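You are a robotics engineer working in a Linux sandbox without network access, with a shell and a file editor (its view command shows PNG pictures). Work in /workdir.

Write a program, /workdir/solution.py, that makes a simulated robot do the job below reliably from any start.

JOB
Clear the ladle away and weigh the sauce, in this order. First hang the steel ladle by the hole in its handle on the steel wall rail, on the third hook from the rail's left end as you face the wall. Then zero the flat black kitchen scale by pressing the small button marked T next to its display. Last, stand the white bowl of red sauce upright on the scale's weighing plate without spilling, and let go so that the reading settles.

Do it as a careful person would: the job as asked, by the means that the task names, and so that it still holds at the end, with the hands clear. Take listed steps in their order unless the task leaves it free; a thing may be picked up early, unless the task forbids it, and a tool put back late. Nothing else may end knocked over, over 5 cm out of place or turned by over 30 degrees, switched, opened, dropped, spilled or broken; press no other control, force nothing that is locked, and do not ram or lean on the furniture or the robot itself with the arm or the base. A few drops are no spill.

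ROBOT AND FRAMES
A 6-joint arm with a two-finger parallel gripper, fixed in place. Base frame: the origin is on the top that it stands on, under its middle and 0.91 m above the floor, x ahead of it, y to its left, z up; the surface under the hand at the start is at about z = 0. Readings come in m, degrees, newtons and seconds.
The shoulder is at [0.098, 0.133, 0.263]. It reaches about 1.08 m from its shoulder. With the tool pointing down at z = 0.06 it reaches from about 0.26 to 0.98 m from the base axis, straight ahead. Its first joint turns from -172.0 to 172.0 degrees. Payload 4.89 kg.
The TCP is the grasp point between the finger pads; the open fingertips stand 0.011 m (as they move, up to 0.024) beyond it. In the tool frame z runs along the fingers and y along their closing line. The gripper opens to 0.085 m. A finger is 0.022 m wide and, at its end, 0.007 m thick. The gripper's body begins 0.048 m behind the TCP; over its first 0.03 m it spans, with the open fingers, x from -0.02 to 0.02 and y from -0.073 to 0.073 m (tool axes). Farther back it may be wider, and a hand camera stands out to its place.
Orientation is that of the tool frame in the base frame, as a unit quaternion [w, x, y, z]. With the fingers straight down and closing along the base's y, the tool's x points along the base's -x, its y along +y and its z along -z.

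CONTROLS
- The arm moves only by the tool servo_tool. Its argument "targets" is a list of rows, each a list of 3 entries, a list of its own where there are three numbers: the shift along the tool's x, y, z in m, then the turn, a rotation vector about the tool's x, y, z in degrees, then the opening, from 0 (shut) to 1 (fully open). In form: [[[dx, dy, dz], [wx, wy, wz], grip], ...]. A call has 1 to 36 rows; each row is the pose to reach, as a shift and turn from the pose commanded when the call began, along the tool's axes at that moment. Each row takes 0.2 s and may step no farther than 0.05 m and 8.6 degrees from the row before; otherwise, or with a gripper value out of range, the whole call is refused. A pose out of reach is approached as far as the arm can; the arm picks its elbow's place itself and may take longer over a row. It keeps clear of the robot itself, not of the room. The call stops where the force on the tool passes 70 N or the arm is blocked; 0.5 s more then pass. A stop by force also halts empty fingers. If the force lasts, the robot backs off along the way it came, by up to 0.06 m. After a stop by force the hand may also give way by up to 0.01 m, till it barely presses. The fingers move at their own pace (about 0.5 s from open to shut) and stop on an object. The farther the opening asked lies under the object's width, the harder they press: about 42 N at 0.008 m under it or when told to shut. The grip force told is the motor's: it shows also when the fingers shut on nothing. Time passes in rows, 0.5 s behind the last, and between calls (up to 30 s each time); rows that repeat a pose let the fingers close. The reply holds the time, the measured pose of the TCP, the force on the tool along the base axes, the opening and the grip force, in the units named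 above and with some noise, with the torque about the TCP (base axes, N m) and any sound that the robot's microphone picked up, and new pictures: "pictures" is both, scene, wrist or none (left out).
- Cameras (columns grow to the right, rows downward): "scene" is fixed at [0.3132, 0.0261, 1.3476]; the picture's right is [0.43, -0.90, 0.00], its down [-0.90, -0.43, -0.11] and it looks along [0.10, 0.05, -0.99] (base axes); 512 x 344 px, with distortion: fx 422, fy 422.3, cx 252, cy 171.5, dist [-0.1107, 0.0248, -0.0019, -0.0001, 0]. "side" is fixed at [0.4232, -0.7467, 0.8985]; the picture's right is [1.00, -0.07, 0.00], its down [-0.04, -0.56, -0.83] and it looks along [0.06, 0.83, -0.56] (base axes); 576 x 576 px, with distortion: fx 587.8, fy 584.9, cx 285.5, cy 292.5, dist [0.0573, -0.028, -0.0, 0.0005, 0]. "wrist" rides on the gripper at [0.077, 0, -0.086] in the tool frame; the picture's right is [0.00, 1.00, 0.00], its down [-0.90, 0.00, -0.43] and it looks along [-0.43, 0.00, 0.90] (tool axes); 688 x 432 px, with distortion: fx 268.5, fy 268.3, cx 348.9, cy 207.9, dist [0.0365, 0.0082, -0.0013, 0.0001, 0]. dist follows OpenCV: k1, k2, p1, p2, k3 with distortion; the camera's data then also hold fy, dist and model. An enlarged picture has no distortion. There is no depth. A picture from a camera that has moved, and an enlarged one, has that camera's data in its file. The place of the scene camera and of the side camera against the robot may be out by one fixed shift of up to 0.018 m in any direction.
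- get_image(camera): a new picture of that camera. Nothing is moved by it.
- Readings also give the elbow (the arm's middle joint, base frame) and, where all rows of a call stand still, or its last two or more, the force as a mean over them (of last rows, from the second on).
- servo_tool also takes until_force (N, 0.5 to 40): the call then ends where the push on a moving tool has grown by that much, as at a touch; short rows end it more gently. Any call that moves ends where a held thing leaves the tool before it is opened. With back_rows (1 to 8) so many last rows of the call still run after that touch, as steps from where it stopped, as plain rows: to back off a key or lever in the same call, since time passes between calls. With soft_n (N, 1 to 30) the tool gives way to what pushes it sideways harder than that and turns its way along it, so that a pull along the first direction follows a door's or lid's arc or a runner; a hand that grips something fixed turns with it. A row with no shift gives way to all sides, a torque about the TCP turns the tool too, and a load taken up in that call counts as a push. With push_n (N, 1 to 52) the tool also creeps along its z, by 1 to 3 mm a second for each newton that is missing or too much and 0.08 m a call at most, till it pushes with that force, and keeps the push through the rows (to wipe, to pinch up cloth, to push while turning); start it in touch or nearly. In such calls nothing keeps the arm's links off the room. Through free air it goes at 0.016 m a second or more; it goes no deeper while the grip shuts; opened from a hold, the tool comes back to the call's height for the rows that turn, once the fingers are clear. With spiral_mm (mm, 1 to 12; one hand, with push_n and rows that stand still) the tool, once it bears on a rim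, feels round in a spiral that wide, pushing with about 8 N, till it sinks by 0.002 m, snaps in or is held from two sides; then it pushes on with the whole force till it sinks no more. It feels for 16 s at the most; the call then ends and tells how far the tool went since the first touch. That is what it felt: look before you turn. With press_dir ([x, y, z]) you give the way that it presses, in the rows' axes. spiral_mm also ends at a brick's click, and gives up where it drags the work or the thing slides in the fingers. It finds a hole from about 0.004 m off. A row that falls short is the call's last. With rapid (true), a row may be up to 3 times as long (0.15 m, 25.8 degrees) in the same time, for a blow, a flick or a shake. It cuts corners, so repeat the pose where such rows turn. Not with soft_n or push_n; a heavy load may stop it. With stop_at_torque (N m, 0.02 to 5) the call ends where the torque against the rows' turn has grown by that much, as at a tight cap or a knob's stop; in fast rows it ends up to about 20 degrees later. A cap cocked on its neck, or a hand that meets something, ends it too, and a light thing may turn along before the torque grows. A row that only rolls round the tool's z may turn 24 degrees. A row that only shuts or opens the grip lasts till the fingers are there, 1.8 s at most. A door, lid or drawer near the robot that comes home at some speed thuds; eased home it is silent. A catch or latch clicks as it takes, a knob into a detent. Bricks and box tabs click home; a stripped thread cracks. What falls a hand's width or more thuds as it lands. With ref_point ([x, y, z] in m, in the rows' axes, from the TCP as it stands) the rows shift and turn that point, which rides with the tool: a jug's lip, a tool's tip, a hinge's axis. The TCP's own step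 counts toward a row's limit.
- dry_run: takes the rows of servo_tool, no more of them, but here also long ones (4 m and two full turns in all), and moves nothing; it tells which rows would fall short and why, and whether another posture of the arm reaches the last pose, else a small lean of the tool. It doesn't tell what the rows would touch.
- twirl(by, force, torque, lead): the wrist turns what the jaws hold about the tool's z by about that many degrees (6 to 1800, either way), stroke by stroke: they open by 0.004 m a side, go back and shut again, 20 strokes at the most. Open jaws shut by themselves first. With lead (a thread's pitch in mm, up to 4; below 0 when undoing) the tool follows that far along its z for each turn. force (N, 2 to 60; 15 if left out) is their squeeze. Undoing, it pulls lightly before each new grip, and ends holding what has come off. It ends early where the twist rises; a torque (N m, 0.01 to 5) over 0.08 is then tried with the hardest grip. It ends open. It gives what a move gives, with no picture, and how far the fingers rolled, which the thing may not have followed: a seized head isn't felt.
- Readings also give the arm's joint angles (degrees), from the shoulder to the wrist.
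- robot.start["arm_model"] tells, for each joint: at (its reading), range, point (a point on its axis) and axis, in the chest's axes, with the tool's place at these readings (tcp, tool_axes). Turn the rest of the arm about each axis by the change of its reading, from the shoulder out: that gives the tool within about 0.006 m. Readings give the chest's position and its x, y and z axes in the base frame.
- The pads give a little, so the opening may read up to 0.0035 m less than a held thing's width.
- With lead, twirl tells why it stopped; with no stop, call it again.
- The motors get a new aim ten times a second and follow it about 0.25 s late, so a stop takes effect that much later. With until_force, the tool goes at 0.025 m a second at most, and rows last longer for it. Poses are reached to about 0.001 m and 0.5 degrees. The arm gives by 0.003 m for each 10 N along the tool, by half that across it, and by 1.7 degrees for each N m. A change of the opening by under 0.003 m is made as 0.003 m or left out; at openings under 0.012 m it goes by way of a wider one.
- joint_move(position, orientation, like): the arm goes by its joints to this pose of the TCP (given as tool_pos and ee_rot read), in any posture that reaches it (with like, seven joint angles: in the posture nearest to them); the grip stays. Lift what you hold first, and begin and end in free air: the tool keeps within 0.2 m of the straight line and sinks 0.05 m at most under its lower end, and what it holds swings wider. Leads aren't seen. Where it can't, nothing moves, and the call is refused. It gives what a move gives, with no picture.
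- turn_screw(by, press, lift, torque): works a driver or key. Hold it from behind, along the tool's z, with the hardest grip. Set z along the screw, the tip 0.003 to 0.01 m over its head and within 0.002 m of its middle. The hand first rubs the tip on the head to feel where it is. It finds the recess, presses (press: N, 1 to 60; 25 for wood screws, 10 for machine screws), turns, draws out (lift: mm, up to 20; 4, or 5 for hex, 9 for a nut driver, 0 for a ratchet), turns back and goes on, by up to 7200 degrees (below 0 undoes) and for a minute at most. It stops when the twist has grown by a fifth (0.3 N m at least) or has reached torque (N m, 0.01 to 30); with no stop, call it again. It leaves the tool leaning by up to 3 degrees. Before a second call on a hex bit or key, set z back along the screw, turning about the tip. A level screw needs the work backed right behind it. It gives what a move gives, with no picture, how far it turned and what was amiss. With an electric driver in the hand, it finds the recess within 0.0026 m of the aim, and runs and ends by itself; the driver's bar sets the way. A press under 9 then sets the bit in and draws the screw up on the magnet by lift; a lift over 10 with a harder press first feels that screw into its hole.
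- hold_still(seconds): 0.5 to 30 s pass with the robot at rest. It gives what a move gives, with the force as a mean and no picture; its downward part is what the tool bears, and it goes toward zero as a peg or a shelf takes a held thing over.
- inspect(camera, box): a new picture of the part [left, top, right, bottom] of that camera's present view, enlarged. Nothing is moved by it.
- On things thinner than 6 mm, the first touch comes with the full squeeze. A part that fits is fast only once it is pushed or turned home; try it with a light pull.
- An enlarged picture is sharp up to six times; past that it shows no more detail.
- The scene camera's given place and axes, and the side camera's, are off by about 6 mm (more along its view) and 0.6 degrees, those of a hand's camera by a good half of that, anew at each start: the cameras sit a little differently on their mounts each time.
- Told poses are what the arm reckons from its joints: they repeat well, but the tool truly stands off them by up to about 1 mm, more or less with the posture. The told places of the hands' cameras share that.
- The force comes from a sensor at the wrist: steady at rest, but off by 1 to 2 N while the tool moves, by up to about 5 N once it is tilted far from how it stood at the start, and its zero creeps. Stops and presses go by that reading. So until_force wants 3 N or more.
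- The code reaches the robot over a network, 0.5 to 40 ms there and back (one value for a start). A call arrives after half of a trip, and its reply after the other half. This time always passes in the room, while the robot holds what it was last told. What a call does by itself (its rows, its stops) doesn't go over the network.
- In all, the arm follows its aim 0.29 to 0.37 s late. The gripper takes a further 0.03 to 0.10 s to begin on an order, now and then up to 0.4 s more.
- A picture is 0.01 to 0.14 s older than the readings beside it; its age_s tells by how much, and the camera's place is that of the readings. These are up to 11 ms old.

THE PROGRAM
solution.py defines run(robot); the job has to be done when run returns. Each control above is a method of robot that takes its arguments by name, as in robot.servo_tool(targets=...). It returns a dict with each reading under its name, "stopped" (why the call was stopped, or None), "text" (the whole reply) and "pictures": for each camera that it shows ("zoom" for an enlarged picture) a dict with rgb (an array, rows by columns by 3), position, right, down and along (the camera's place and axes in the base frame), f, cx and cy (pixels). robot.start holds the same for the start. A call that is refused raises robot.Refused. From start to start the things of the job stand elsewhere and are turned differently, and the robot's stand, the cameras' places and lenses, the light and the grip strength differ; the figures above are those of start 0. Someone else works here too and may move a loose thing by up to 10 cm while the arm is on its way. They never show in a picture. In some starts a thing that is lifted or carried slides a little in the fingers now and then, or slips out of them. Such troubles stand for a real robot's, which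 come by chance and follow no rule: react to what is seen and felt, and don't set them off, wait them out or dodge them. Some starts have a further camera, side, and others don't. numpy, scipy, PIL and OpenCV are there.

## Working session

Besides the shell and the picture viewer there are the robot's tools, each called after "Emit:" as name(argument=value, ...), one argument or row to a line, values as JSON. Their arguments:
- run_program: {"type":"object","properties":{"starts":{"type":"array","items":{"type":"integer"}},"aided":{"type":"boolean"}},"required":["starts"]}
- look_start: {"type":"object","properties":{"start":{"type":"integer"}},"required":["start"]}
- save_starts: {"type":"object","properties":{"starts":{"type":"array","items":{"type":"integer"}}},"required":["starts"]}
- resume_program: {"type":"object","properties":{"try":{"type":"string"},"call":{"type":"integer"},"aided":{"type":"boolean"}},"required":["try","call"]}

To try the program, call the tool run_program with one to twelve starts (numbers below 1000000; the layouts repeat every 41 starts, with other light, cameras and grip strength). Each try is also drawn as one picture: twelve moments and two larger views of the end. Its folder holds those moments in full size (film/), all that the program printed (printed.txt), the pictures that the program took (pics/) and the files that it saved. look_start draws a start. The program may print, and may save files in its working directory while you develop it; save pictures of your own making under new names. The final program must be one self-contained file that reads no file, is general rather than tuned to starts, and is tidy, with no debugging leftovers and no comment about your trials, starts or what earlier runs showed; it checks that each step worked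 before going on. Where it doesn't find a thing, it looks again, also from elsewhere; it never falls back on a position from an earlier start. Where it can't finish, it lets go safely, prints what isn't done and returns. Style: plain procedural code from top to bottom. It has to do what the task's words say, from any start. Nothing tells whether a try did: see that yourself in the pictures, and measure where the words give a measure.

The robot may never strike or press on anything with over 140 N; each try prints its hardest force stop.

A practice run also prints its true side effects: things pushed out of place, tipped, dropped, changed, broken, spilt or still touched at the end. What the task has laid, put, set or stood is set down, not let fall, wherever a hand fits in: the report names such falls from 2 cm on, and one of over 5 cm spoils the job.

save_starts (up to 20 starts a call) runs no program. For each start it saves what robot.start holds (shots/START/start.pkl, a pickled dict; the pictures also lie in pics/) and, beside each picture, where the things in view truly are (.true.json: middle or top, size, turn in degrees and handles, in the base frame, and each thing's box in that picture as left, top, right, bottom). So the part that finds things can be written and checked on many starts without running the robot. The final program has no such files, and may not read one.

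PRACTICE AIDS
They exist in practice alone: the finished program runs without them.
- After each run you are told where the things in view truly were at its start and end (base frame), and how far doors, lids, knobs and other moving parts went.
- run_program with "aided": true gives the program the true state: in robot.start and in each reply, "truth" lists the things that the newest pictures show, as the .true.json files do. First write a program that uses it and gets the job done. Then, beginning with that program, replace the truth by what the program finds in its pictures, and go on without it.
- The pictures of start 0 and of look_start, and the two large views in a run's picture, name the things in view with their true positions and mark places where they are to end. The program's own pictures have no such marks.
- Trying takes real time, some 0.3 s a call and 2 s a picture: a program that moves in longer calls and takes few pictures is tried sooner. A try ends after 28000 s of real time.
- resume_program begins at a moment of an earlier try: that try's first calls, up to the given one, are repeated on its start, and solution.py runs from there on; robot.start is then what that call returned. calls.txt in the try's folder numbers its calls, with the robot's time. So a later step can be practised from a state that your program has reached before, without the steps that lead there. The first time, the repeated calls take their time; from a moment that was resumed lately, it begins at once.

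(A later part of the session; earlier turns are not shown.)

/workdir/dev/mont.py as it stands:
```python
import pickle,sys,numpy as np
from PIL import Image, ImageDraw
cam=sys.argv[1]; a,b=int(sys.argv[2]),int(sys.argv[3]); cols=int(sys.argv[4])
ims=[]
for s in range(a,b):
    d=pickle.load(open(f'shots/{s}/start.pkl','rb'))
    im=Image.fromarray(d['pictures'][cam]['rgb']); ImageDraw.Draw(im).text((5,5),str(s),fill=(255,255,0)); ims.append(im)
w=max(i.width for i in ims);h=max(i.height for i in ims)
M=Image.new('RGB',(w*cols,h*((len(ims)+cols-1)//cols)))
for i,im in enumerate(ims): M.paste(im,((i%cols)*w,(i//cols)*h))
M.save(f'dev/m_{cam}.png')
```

View /workdir/dev/m_side.png

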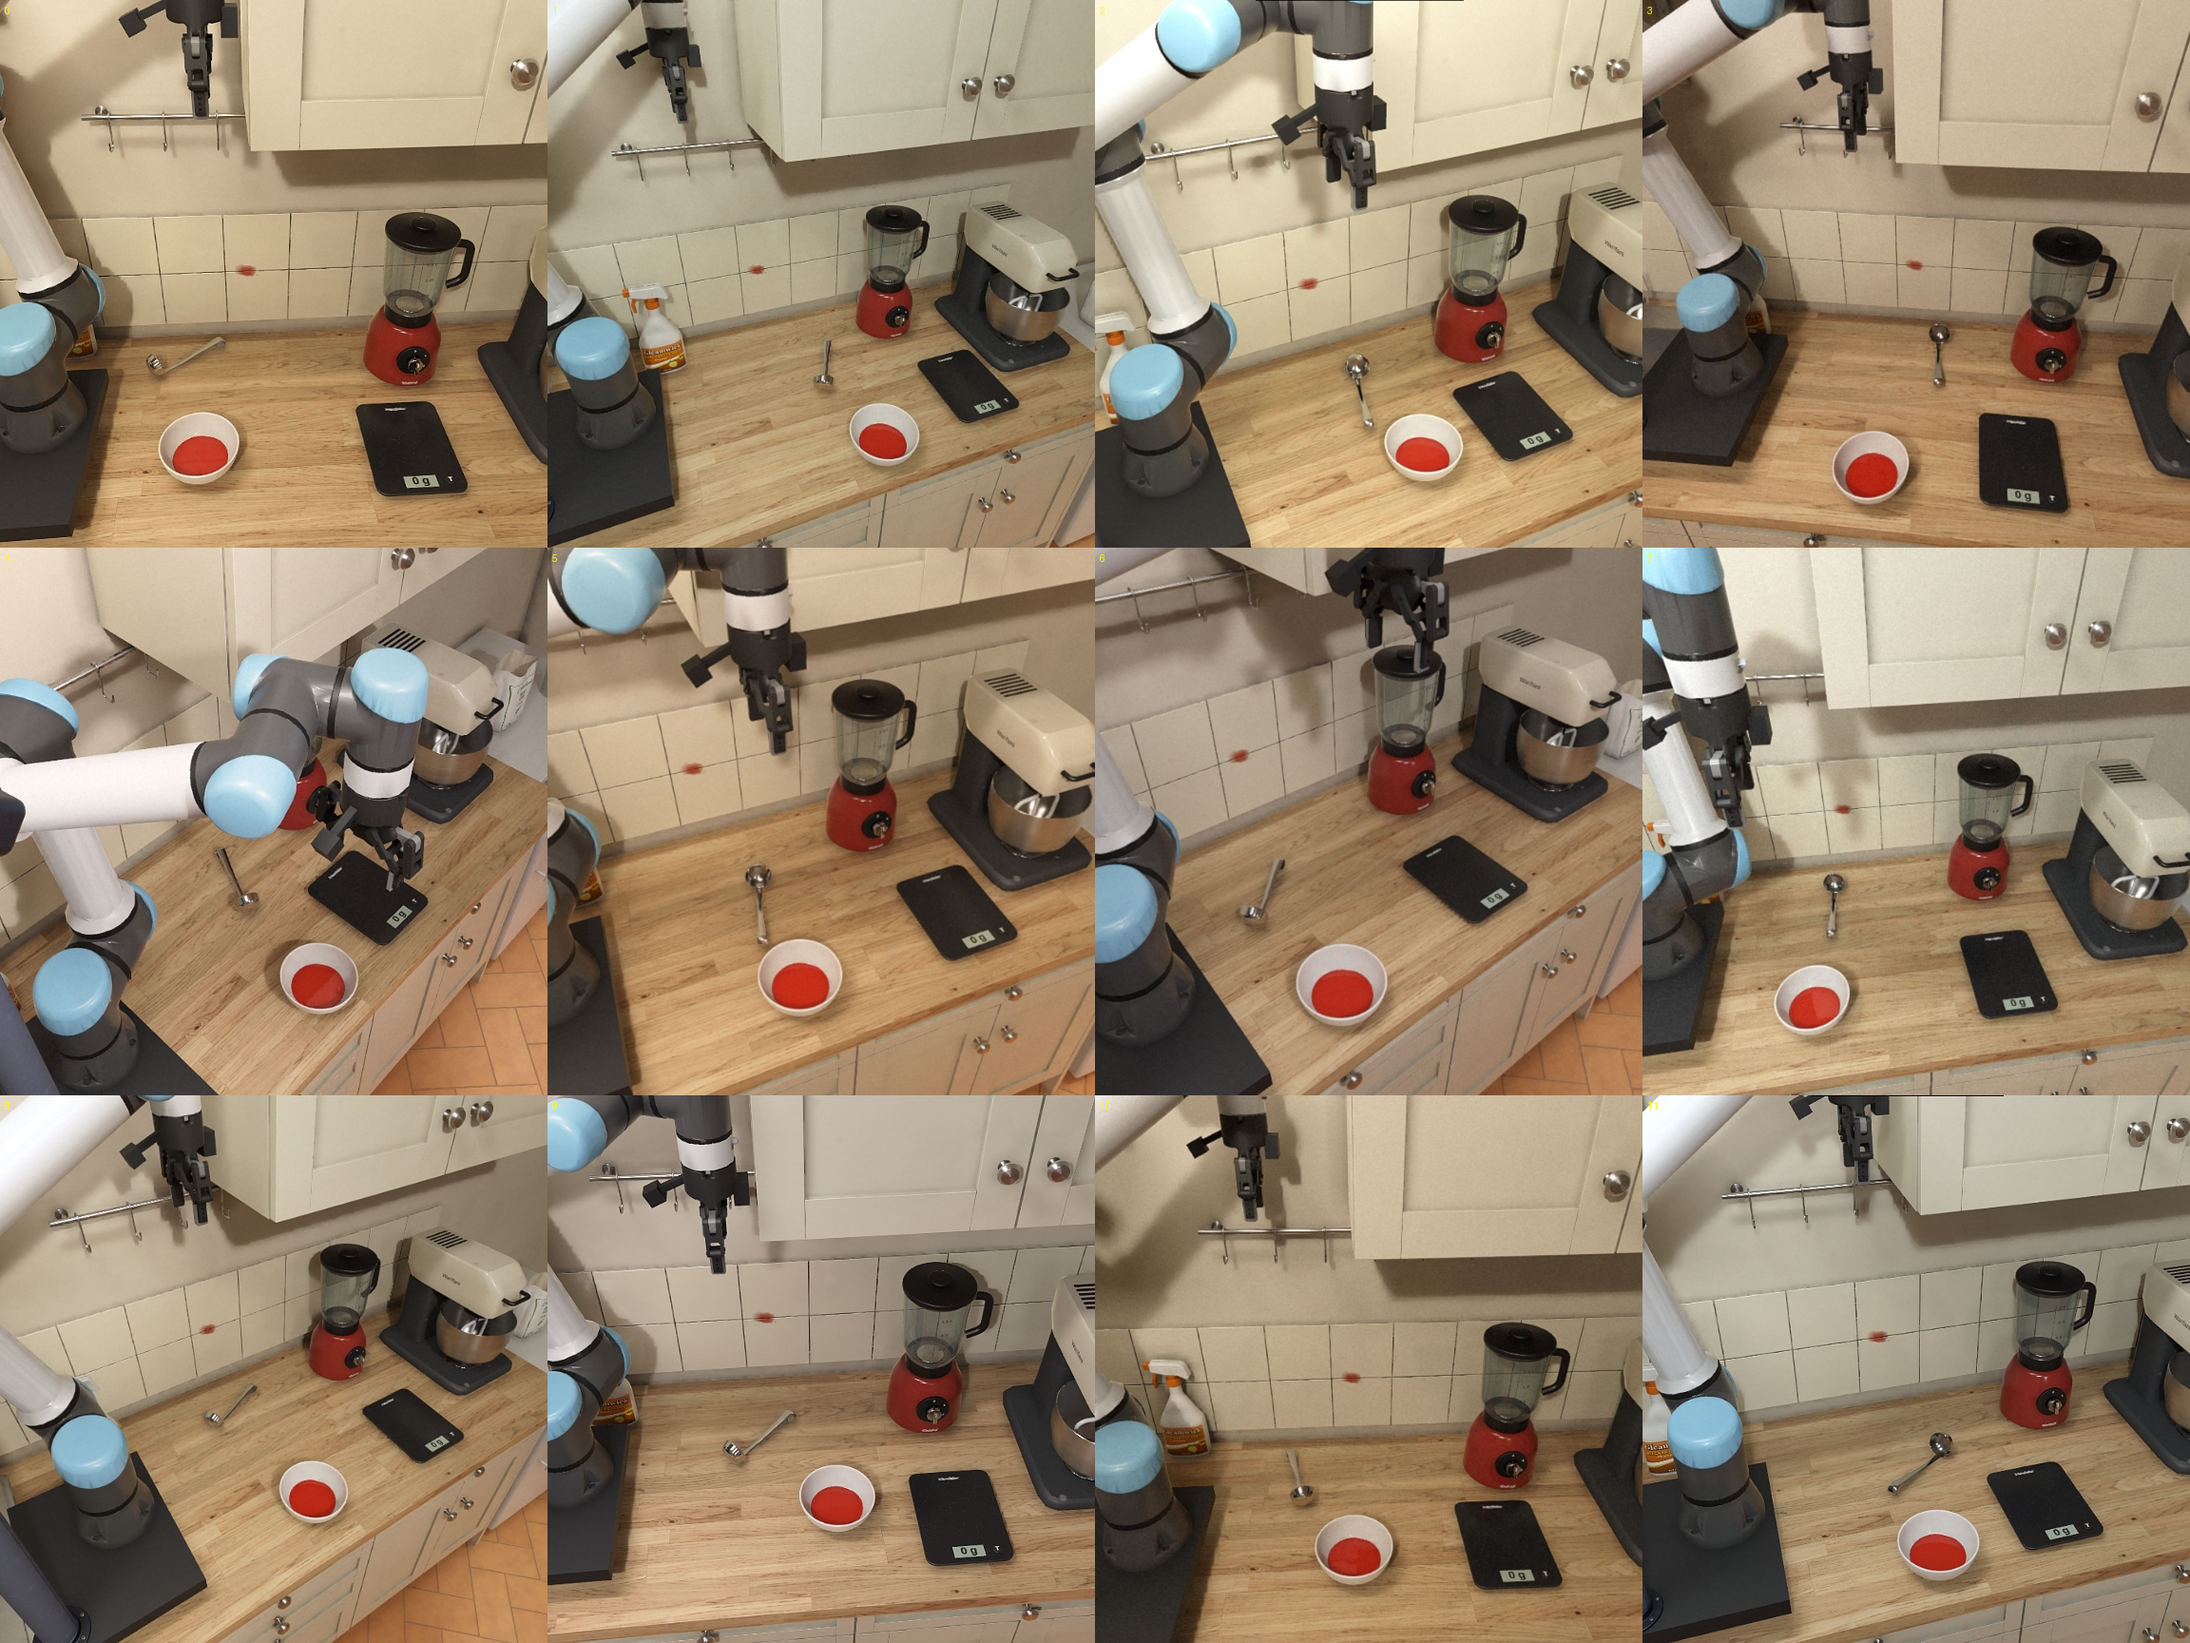

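View /workdir/dev/m_wrist.png

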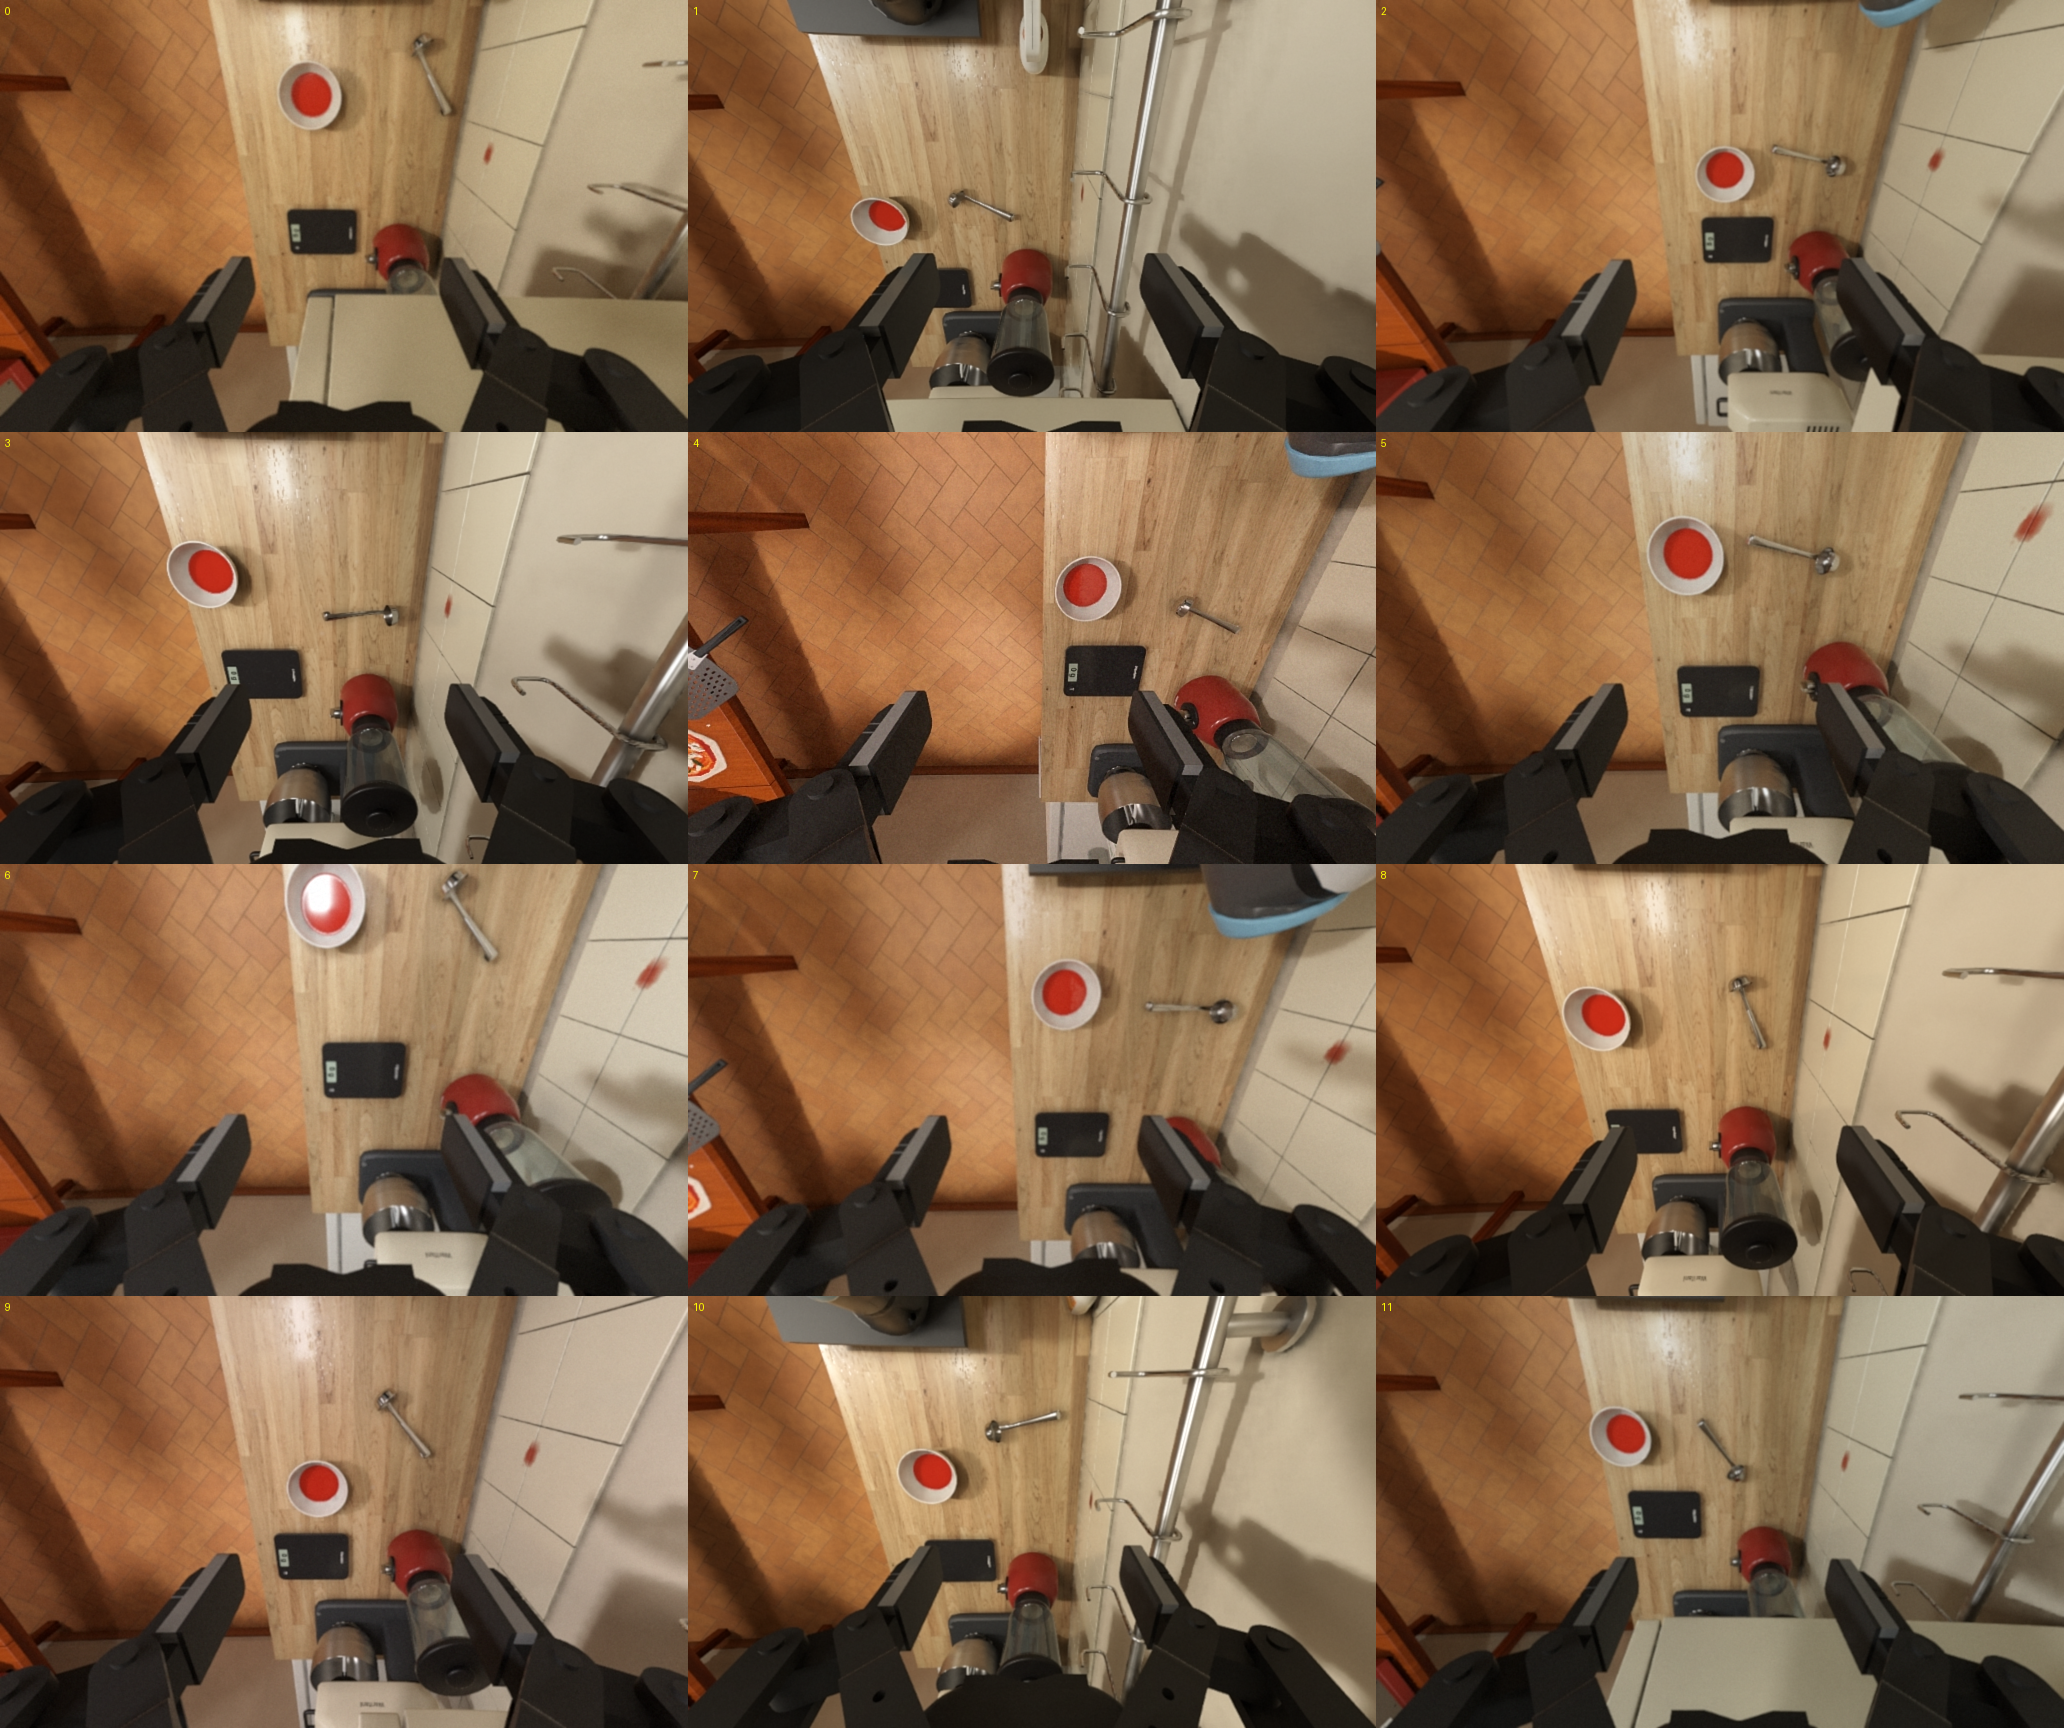

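```bash
cd /workdir; cat > dev/summ.py <<'E'
import pickle,json,glob,numpy as np
for s in range(41):
    try: d=pickle.load(open(f'shots/{s}/start.pkl','rb'))
    except: continue
    T={}
    for f in glob.glob(f'shots/{s}/pics/*.true.json'):
        for t in json.load(open(f))['things']: T[t['name']]=t
    g=lambda n,k: T.get(n,{}).get(k)
    print(s,np.round(d['tool_pos'],2),len(d['pictures']),'L',g('sauce ladle','centre')[:2],g('sauce ladle','yaw'),'H',g('third utensil rail hook','top'),'B',g('small bowl','centre')[:2],'S',g('kitchen scale pan','top')[:2],g('kitchen scale pan','yaw'),'T',g('kitchen scale tare button','centre')[:2], [n for n in T if n not in('sauce ladle','third utensil rail hook','small bowl','kitchen scale pan','kitchen scale tare button','left wall cupboard door')])
E
python3 dev/summ.py
```

```text
0 [0.38 0.05 0.68] 3 L [0.304, 0.253] -149.0 H [0.4, 0.289, 0.515] B [0.344, -0.048] S [0.75, -0.019] 0.0 T [0.805, -0.123] []
1 [0.3  0.25 0.66] 3 L [0.563, 0.084] -114.0 H [0.4, 0.289, 0.515] B [0.59, -0.198] S [0.879, -0.082] 0.0 T [0.934, -0.186] []
2 [ 0.37 -0.12  0.65] 3 L [0.488, 0.091] 75.0 H [0.4, 0.239, 0.515] B [0.519, -0.126] S [0.75, -0.071] 0.0 T [0.805, -0.175] []
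3 [0.36 0.15 0.61] 3 L [0.53, 0.181] 93.0 H [0.4, 0.289, 0.515] B [0.418, -0.18] S [0.718, -0.082] 0.0 T [0.773, -0.186] []
4 [ 0.36 -0.29  0.59] 3 L [0.535, 0.143] -113.0 H [0.4, 0.289, 0.515] B [0.453, -0.173] S [0.704, -0.082] 0.0 T [0.759, -0.186] []
5 [ 0.45 -0.03  0.53] 3 L [0.45, 0.108] 75.0 H [0.35, 0.339, 0.515] B [0.456, -0.11] S [0.819, -0.032] 0.0 T [0.874, -0.136] []
6 [ 0.47 -0.09  0.59] 3 L [0.358, 0.165] -138.0 H [0.4, 0.339, 0.515] B [0.331, -0.134] S [0.709, -0.032] 0.0 T [0.764, -0.136] []
7 [ 0.33 -0.2   0.58] 3 L [0.403, 0.157] 86.0 H [0.4, 0.289, 0.515] B [0.362, -0.138] S [0.784, -0.082] 0.0 T [0.839, -0.186] []
8 [0.36 0.15 0.61] 3 L [0.441, 0.212] -158.0 H [0.4, 0.289, 0.515] B [0.443, -0.151] S [0.807, -0.082] 0.0 T [0.862, -0.186] []
9 [0.39 0.01 0.61] 3 L [0.426, 0.146] -139.0 H [0.4, 0.289, 0.515] B [0.571, -0.067] S [0.813, -0.082] 0.0 T [0.868, -0.186] []
10 [0.28 0.27 0.64] 3 L [0.311, 0.24] -76.0 H [0.4, 0.339, 0.515] B [0.44, -0.011] S [0.75, 0.045] 0.0 T [0.805, -0.059] []
11 [0.36 0.14 0.68] 3 L [0.47, 0.12] 36.0 H [0.4, 0.339, 0.515] B [0.429, -0.132] S [0.679, -0.032] 0.0 T [0.734, -0.136] []
12 [ 0.39 -0.01  0.62] 3 L [0.251, 0.077] -73.0 H [0.4, 0.389, 0.515] B [0.44, 0.06] S [0.686, 0.018] 0.0 T [0.741, -0.086] []
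13 [ 0.38 -0.06  0.65] 3 L [0.422, -0.035] -66.0 H [0.4, 0.289, 0.515] B [0.606, -0.108] S [0.795, -0.082] 0.0 T [0.85, -0.186] []
14 [ 0.36 -0.14  0.67] 3 L [0.427, 0.088] 128.0 H [0.4, 0.289, 0.515] B [0.436, -0.131] S [0.691, -0.082] 0.0 T [0.746, -0.186] []
15 [ 0.47 -0.12  0.61] 3 L [0.402, 0.107] 32.0 H [0.4, 0.289, 0.515] B [0.509, -0.106] S [0.855, -0.082] 0.0 T [0.91, -0.186] []
16 [ 0.47 -0.01  0.59] 3 L [0.34, 0.059] -100.0 H [0.4, 0.389, 0.515] B [0.486, -0.04] S [0.686, 0.018] 0.0 T [0.741, -0.086] []
17 [0.39 0.   0.67] 3 L [0.497, 0.144] 48.0 H [0.4, 0.339, 0.515] B [0.429, -0.076] S [0.806, -0.032] 0.0 T [0.861, -0.136] []
18 [0.39 0.03 0.7 ] 3 L [0.523, 0.315] -32.0 H [0.4, 0.339, 0.515] B [0.611, -0.136] S [0.841, -0.032] 0.0 T [0.896, -0.136] []
19 [ 0.35 -0.27  0.66] 3 L [0.522, -0.089] 73.0 H [0.4, 0.289, 0.515] B [0.356, -0.209] S [0.703, -0.082] 0.0 T [0.758, -0.186] []
20 [0.34 0.18 0.62] 3 L [0.525, 0.183] 18.0 H [0.4, 0.339, 0.515] B [0.365, -0.055] S [0.698, -0.032] 0.0 T [0.753, -0.136] []
21 [ 0.45 -0.16  0.62] 3 L [0.376, 0.098] -171.0 H [0.4, 0.289, 0.515] B [0.402, -0.179] S [0.651, -0.082] 0.0 T [0.706, -0.186] []
22 [0.39 0.01 0.62] 3 L [0.551, 0.026] 22.0 H [0.4, 0.289, 0.515] B [0.476, -0.173] S [0.799, -0.082] 0.0 T [0.854, -0.186] []
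23 [ 0.39 -0.04  0.66] 3 L [0.595, -0.026] -93.0 H [0.35, 0.339, 0.515] B [0.389, -0.093] S [0.798, -0.032] 0.0 T [0.853, -0.136] []
24 [ 0.39 -0.25  0.58] 3 L [0.455, 0.235] -7.0 H [0.4, 0.339, 0.515] B [0.471, -0.111] S [0.75, 0.016] 0.0 T [0.805, -0.088] []
25 [ 0.57 -0.11  0.53] 3 L [0.253, 0.233] 0.0 H [0.35, 0.289, 0.515] B [0.317, -0.181] S [0.668, -0.082] 0.0 T [0.723, -0.186] ['blender lid']
26 [0.33 0.21 0.58] 3 L [0.364, 0.128] -64.0 H [0.35, 0.289, 0.515] B [0.431, -0.088] S [0.7, -0.031] 0.0 T [0.755, -0.135] []
27 [ 0.16 -0.45  0.63] 3 L [0.38, 0.014] 152.0 H [0.487, -0.008, 0.515] B [0.282, -0.306] S [0.527, -0.463] -45.0 T [0.492, -0.575] []
28 [ 0.3  -0.25  0.69] 3 L [0.326, 0.063] -42.0 H [0.35, 0.289, 0.515] B [0.358, -0.202] S [0.749, -0.082] 0.0 T [0.804, -0.186] []
29 [ 0.38 -0.05  0.62] 3 L [0.426, 0.135] -87.0 H [0.4, 0.289, 0.515] B [0.426, -0.081] S [0.832, -0.082] 0.0 T [0.887, -0.186] []
```

View /workdir/dev/m_scene.png

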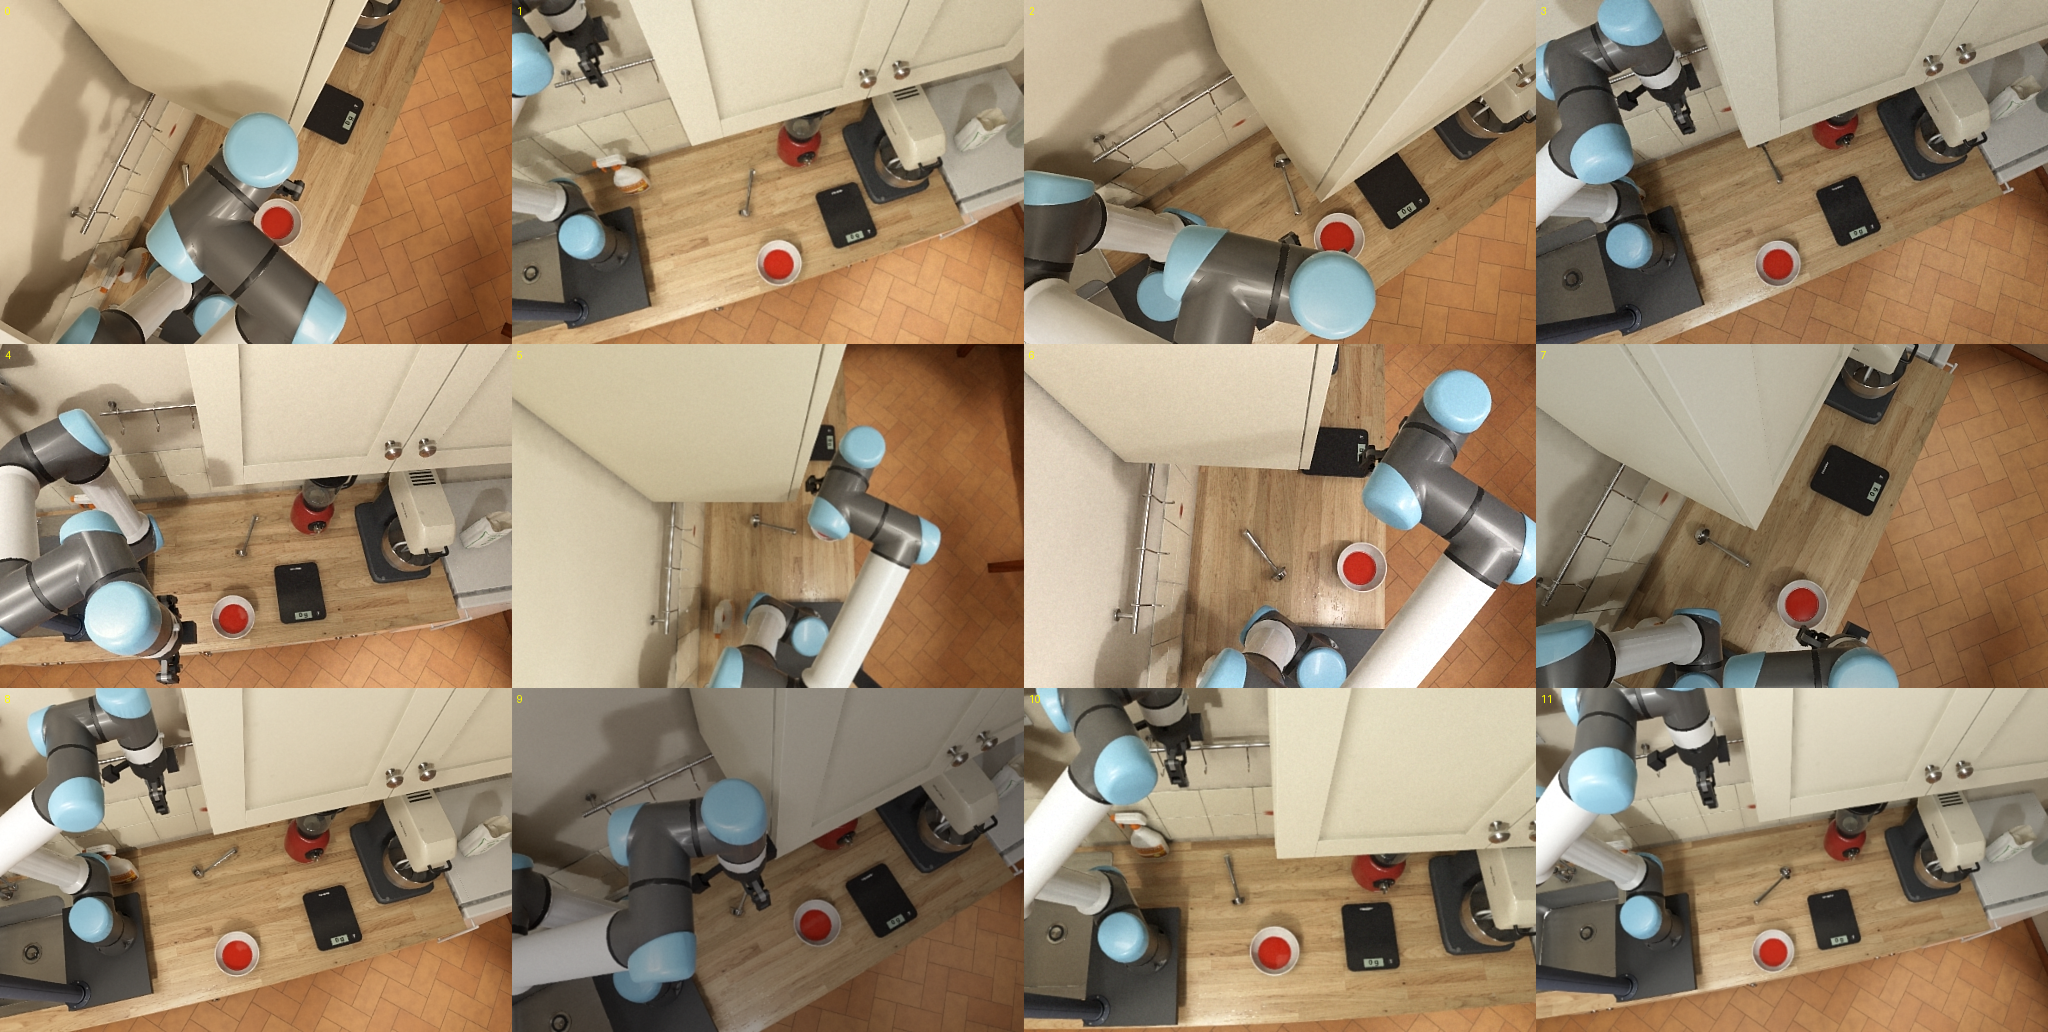

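Emit:
save_starts(
  starts=[30,31,32,33,34,35,36,37,38,39,40],
)

```text
shots/30: start.pkl, pics/000_scene.true.json, pics/000_wrist.true.json, pics/000_side.true.json
shots/31: start.pkl, pics/000_scene.true.json, pics/000_wrist.true.json, pics/000_side.true.json
shots/32: start.pkl, pics/000_scene.true.json, pics/000_wrist.true.json, pics/000_side.true.json
shots/33: start.pkl, pics/000_scene.true.json, pics/000_wrist.true.json, pics/000_side.true.json
shots/34: start.pkl, pics/000_scene.true.json, pics/000_wrist.true.json, pics/000_side.true.json
shots/35: start.pkl, pics/000_scene.true.json, pics/000_wrist.true.json, pics/000_side.true.json
shots/36: start.pkl, pics/000_scene.true.json, pics/000_wrist.true.json, pics/000_side.true.json
shots/37: start.pkl, pics/000_scene.true.json, pics/000_wrist.true.json, pics/000_side.true.json
shots/38: start.pkl, pics/000_scene.true.json, pics/000_wrist.true.json, pics/000_side.true.json
shots/39: start.pkl, pics/000_scene.true.json, pics/000_wrist.true.json, pics/000_side.true.json
shots/40: start.pkl, pics/000_scene.true.json, pics/000_wrist.true.json, pics/000_side.true.json
```

```bash
cd /workdir; python3 dev/summ.py | tail -14; python3 dev/mont.py wrist 24 41 4; python3 dev/mont.py scene 24 41 4
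```

```text
27 [ 0.16 -0.45  0.63] 3 L [0.38, 0.014] 152.0 H [0.487, -0.008, 0.515] B [0.282, -0.306] S [0.527, -0.463] -45.0 T [0.492, -0.575] []
28 [ 0.3  -0.25  0.69] 3 L [0.326, 0.063] -42.0 H [0.35, 0.289, 0.515] B [0.358, -0.202] S [0.749, -0.082] 0.0 T [0.804, -0.186] []
29 [ 0.38 -0.05  0.62] 3 L [0.426, 0.135] -87.0 H [0.4, 0.289, 0.515] B [0.426, -0.081] S [0.832, -0.082] 0.0 T [0.887, -0.186] []
30 [0.27 0.28 0.65] 3 L [0.583, 0.118] 142.0 H [0.4, 0.339, 0.515] B [0.45, -0.136] S [0.75, -0.112] 0.0 T [0.805, -0.216] []
31 [0.34 0.21 0.53] 3 L [0.531, 0.318] 27.0 H [0.35, 0.339, 0.515] B [0.461, -0.068] S [0.7, 0.026] 0.0 T [0.755, -0.078] ['blender lid']
32 [ 0.24 -0.31  0.64] 3 L [0.492, -0.124] -173.0 H [0.558, 0.063, 0.515] B [0.388, -0.329] S [0.49, -0.5] -45.0 T [0.455, -0.613] []
33 [ 0.15 -0.16  0.53] 3 L [0.458, -0.156] -8.0 H [0.487, -0.078, 0.515] B [0.209, -0.288] S [0.421, -0.537] -45.0 T [0.387, -0.65] []
34 [0.32 0.22 0.58] 3 L [0.549, 0.269] 81.0 H [0.35, 0.339, 0.515] B [0.401, -0.08] S [0.776, -0.032] 0.0 T [0.831, -0.136] []
35 [0.36 0.14 0.59] 3 L [0.449, 0.102] 99.0 H [0.4, 0.339, 0.515] B [0.327, -0.145] S [0.711, -0.032] 0.0 T [0.766, -0.136] []
36 [0.38 0.1  0.64] 3 L [0.528, 0.076] 167.0 H [0.4, 0.289, 0.515] B [0.559, -0.103] S [0.781, -0.082] 0.0 T [0.836, -0.186] []
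37 [0.29 0.26 0.59] 3 L [0.613, 0.133] -107.0 H [0.4, 0.339, 0.515] B [0.663, -0.145] S [0.867, -0.032] 0.0 T [0.922, -0.136] ['spray bottle trigger']
38 [0.38 0.06 0.61] 3 L [0.445, -0.048] 167.0 H [0.558, 0.063, 0.515] B [0.355, -0.28] S [0.597, -0.393] -45.0 T [0.562, -0.505] []
39 [ 0.36 -0.16  0.69] 3 L [0.483, 0.005] 119.0 H [0.4, 0.289, 0.515] B [0.304, -0.062] S [0.7, -0.082] 0.0 T [0.755, -0.186] []
40 [ 0.39 -0.19  0.58] 3 L [0.354, 0.095] 1.0 H [0.4, 0.289, 0.515] B [0.346, -0.034] S [0.712, -0.082] 0.0 T [0.767, -0.186] []
```

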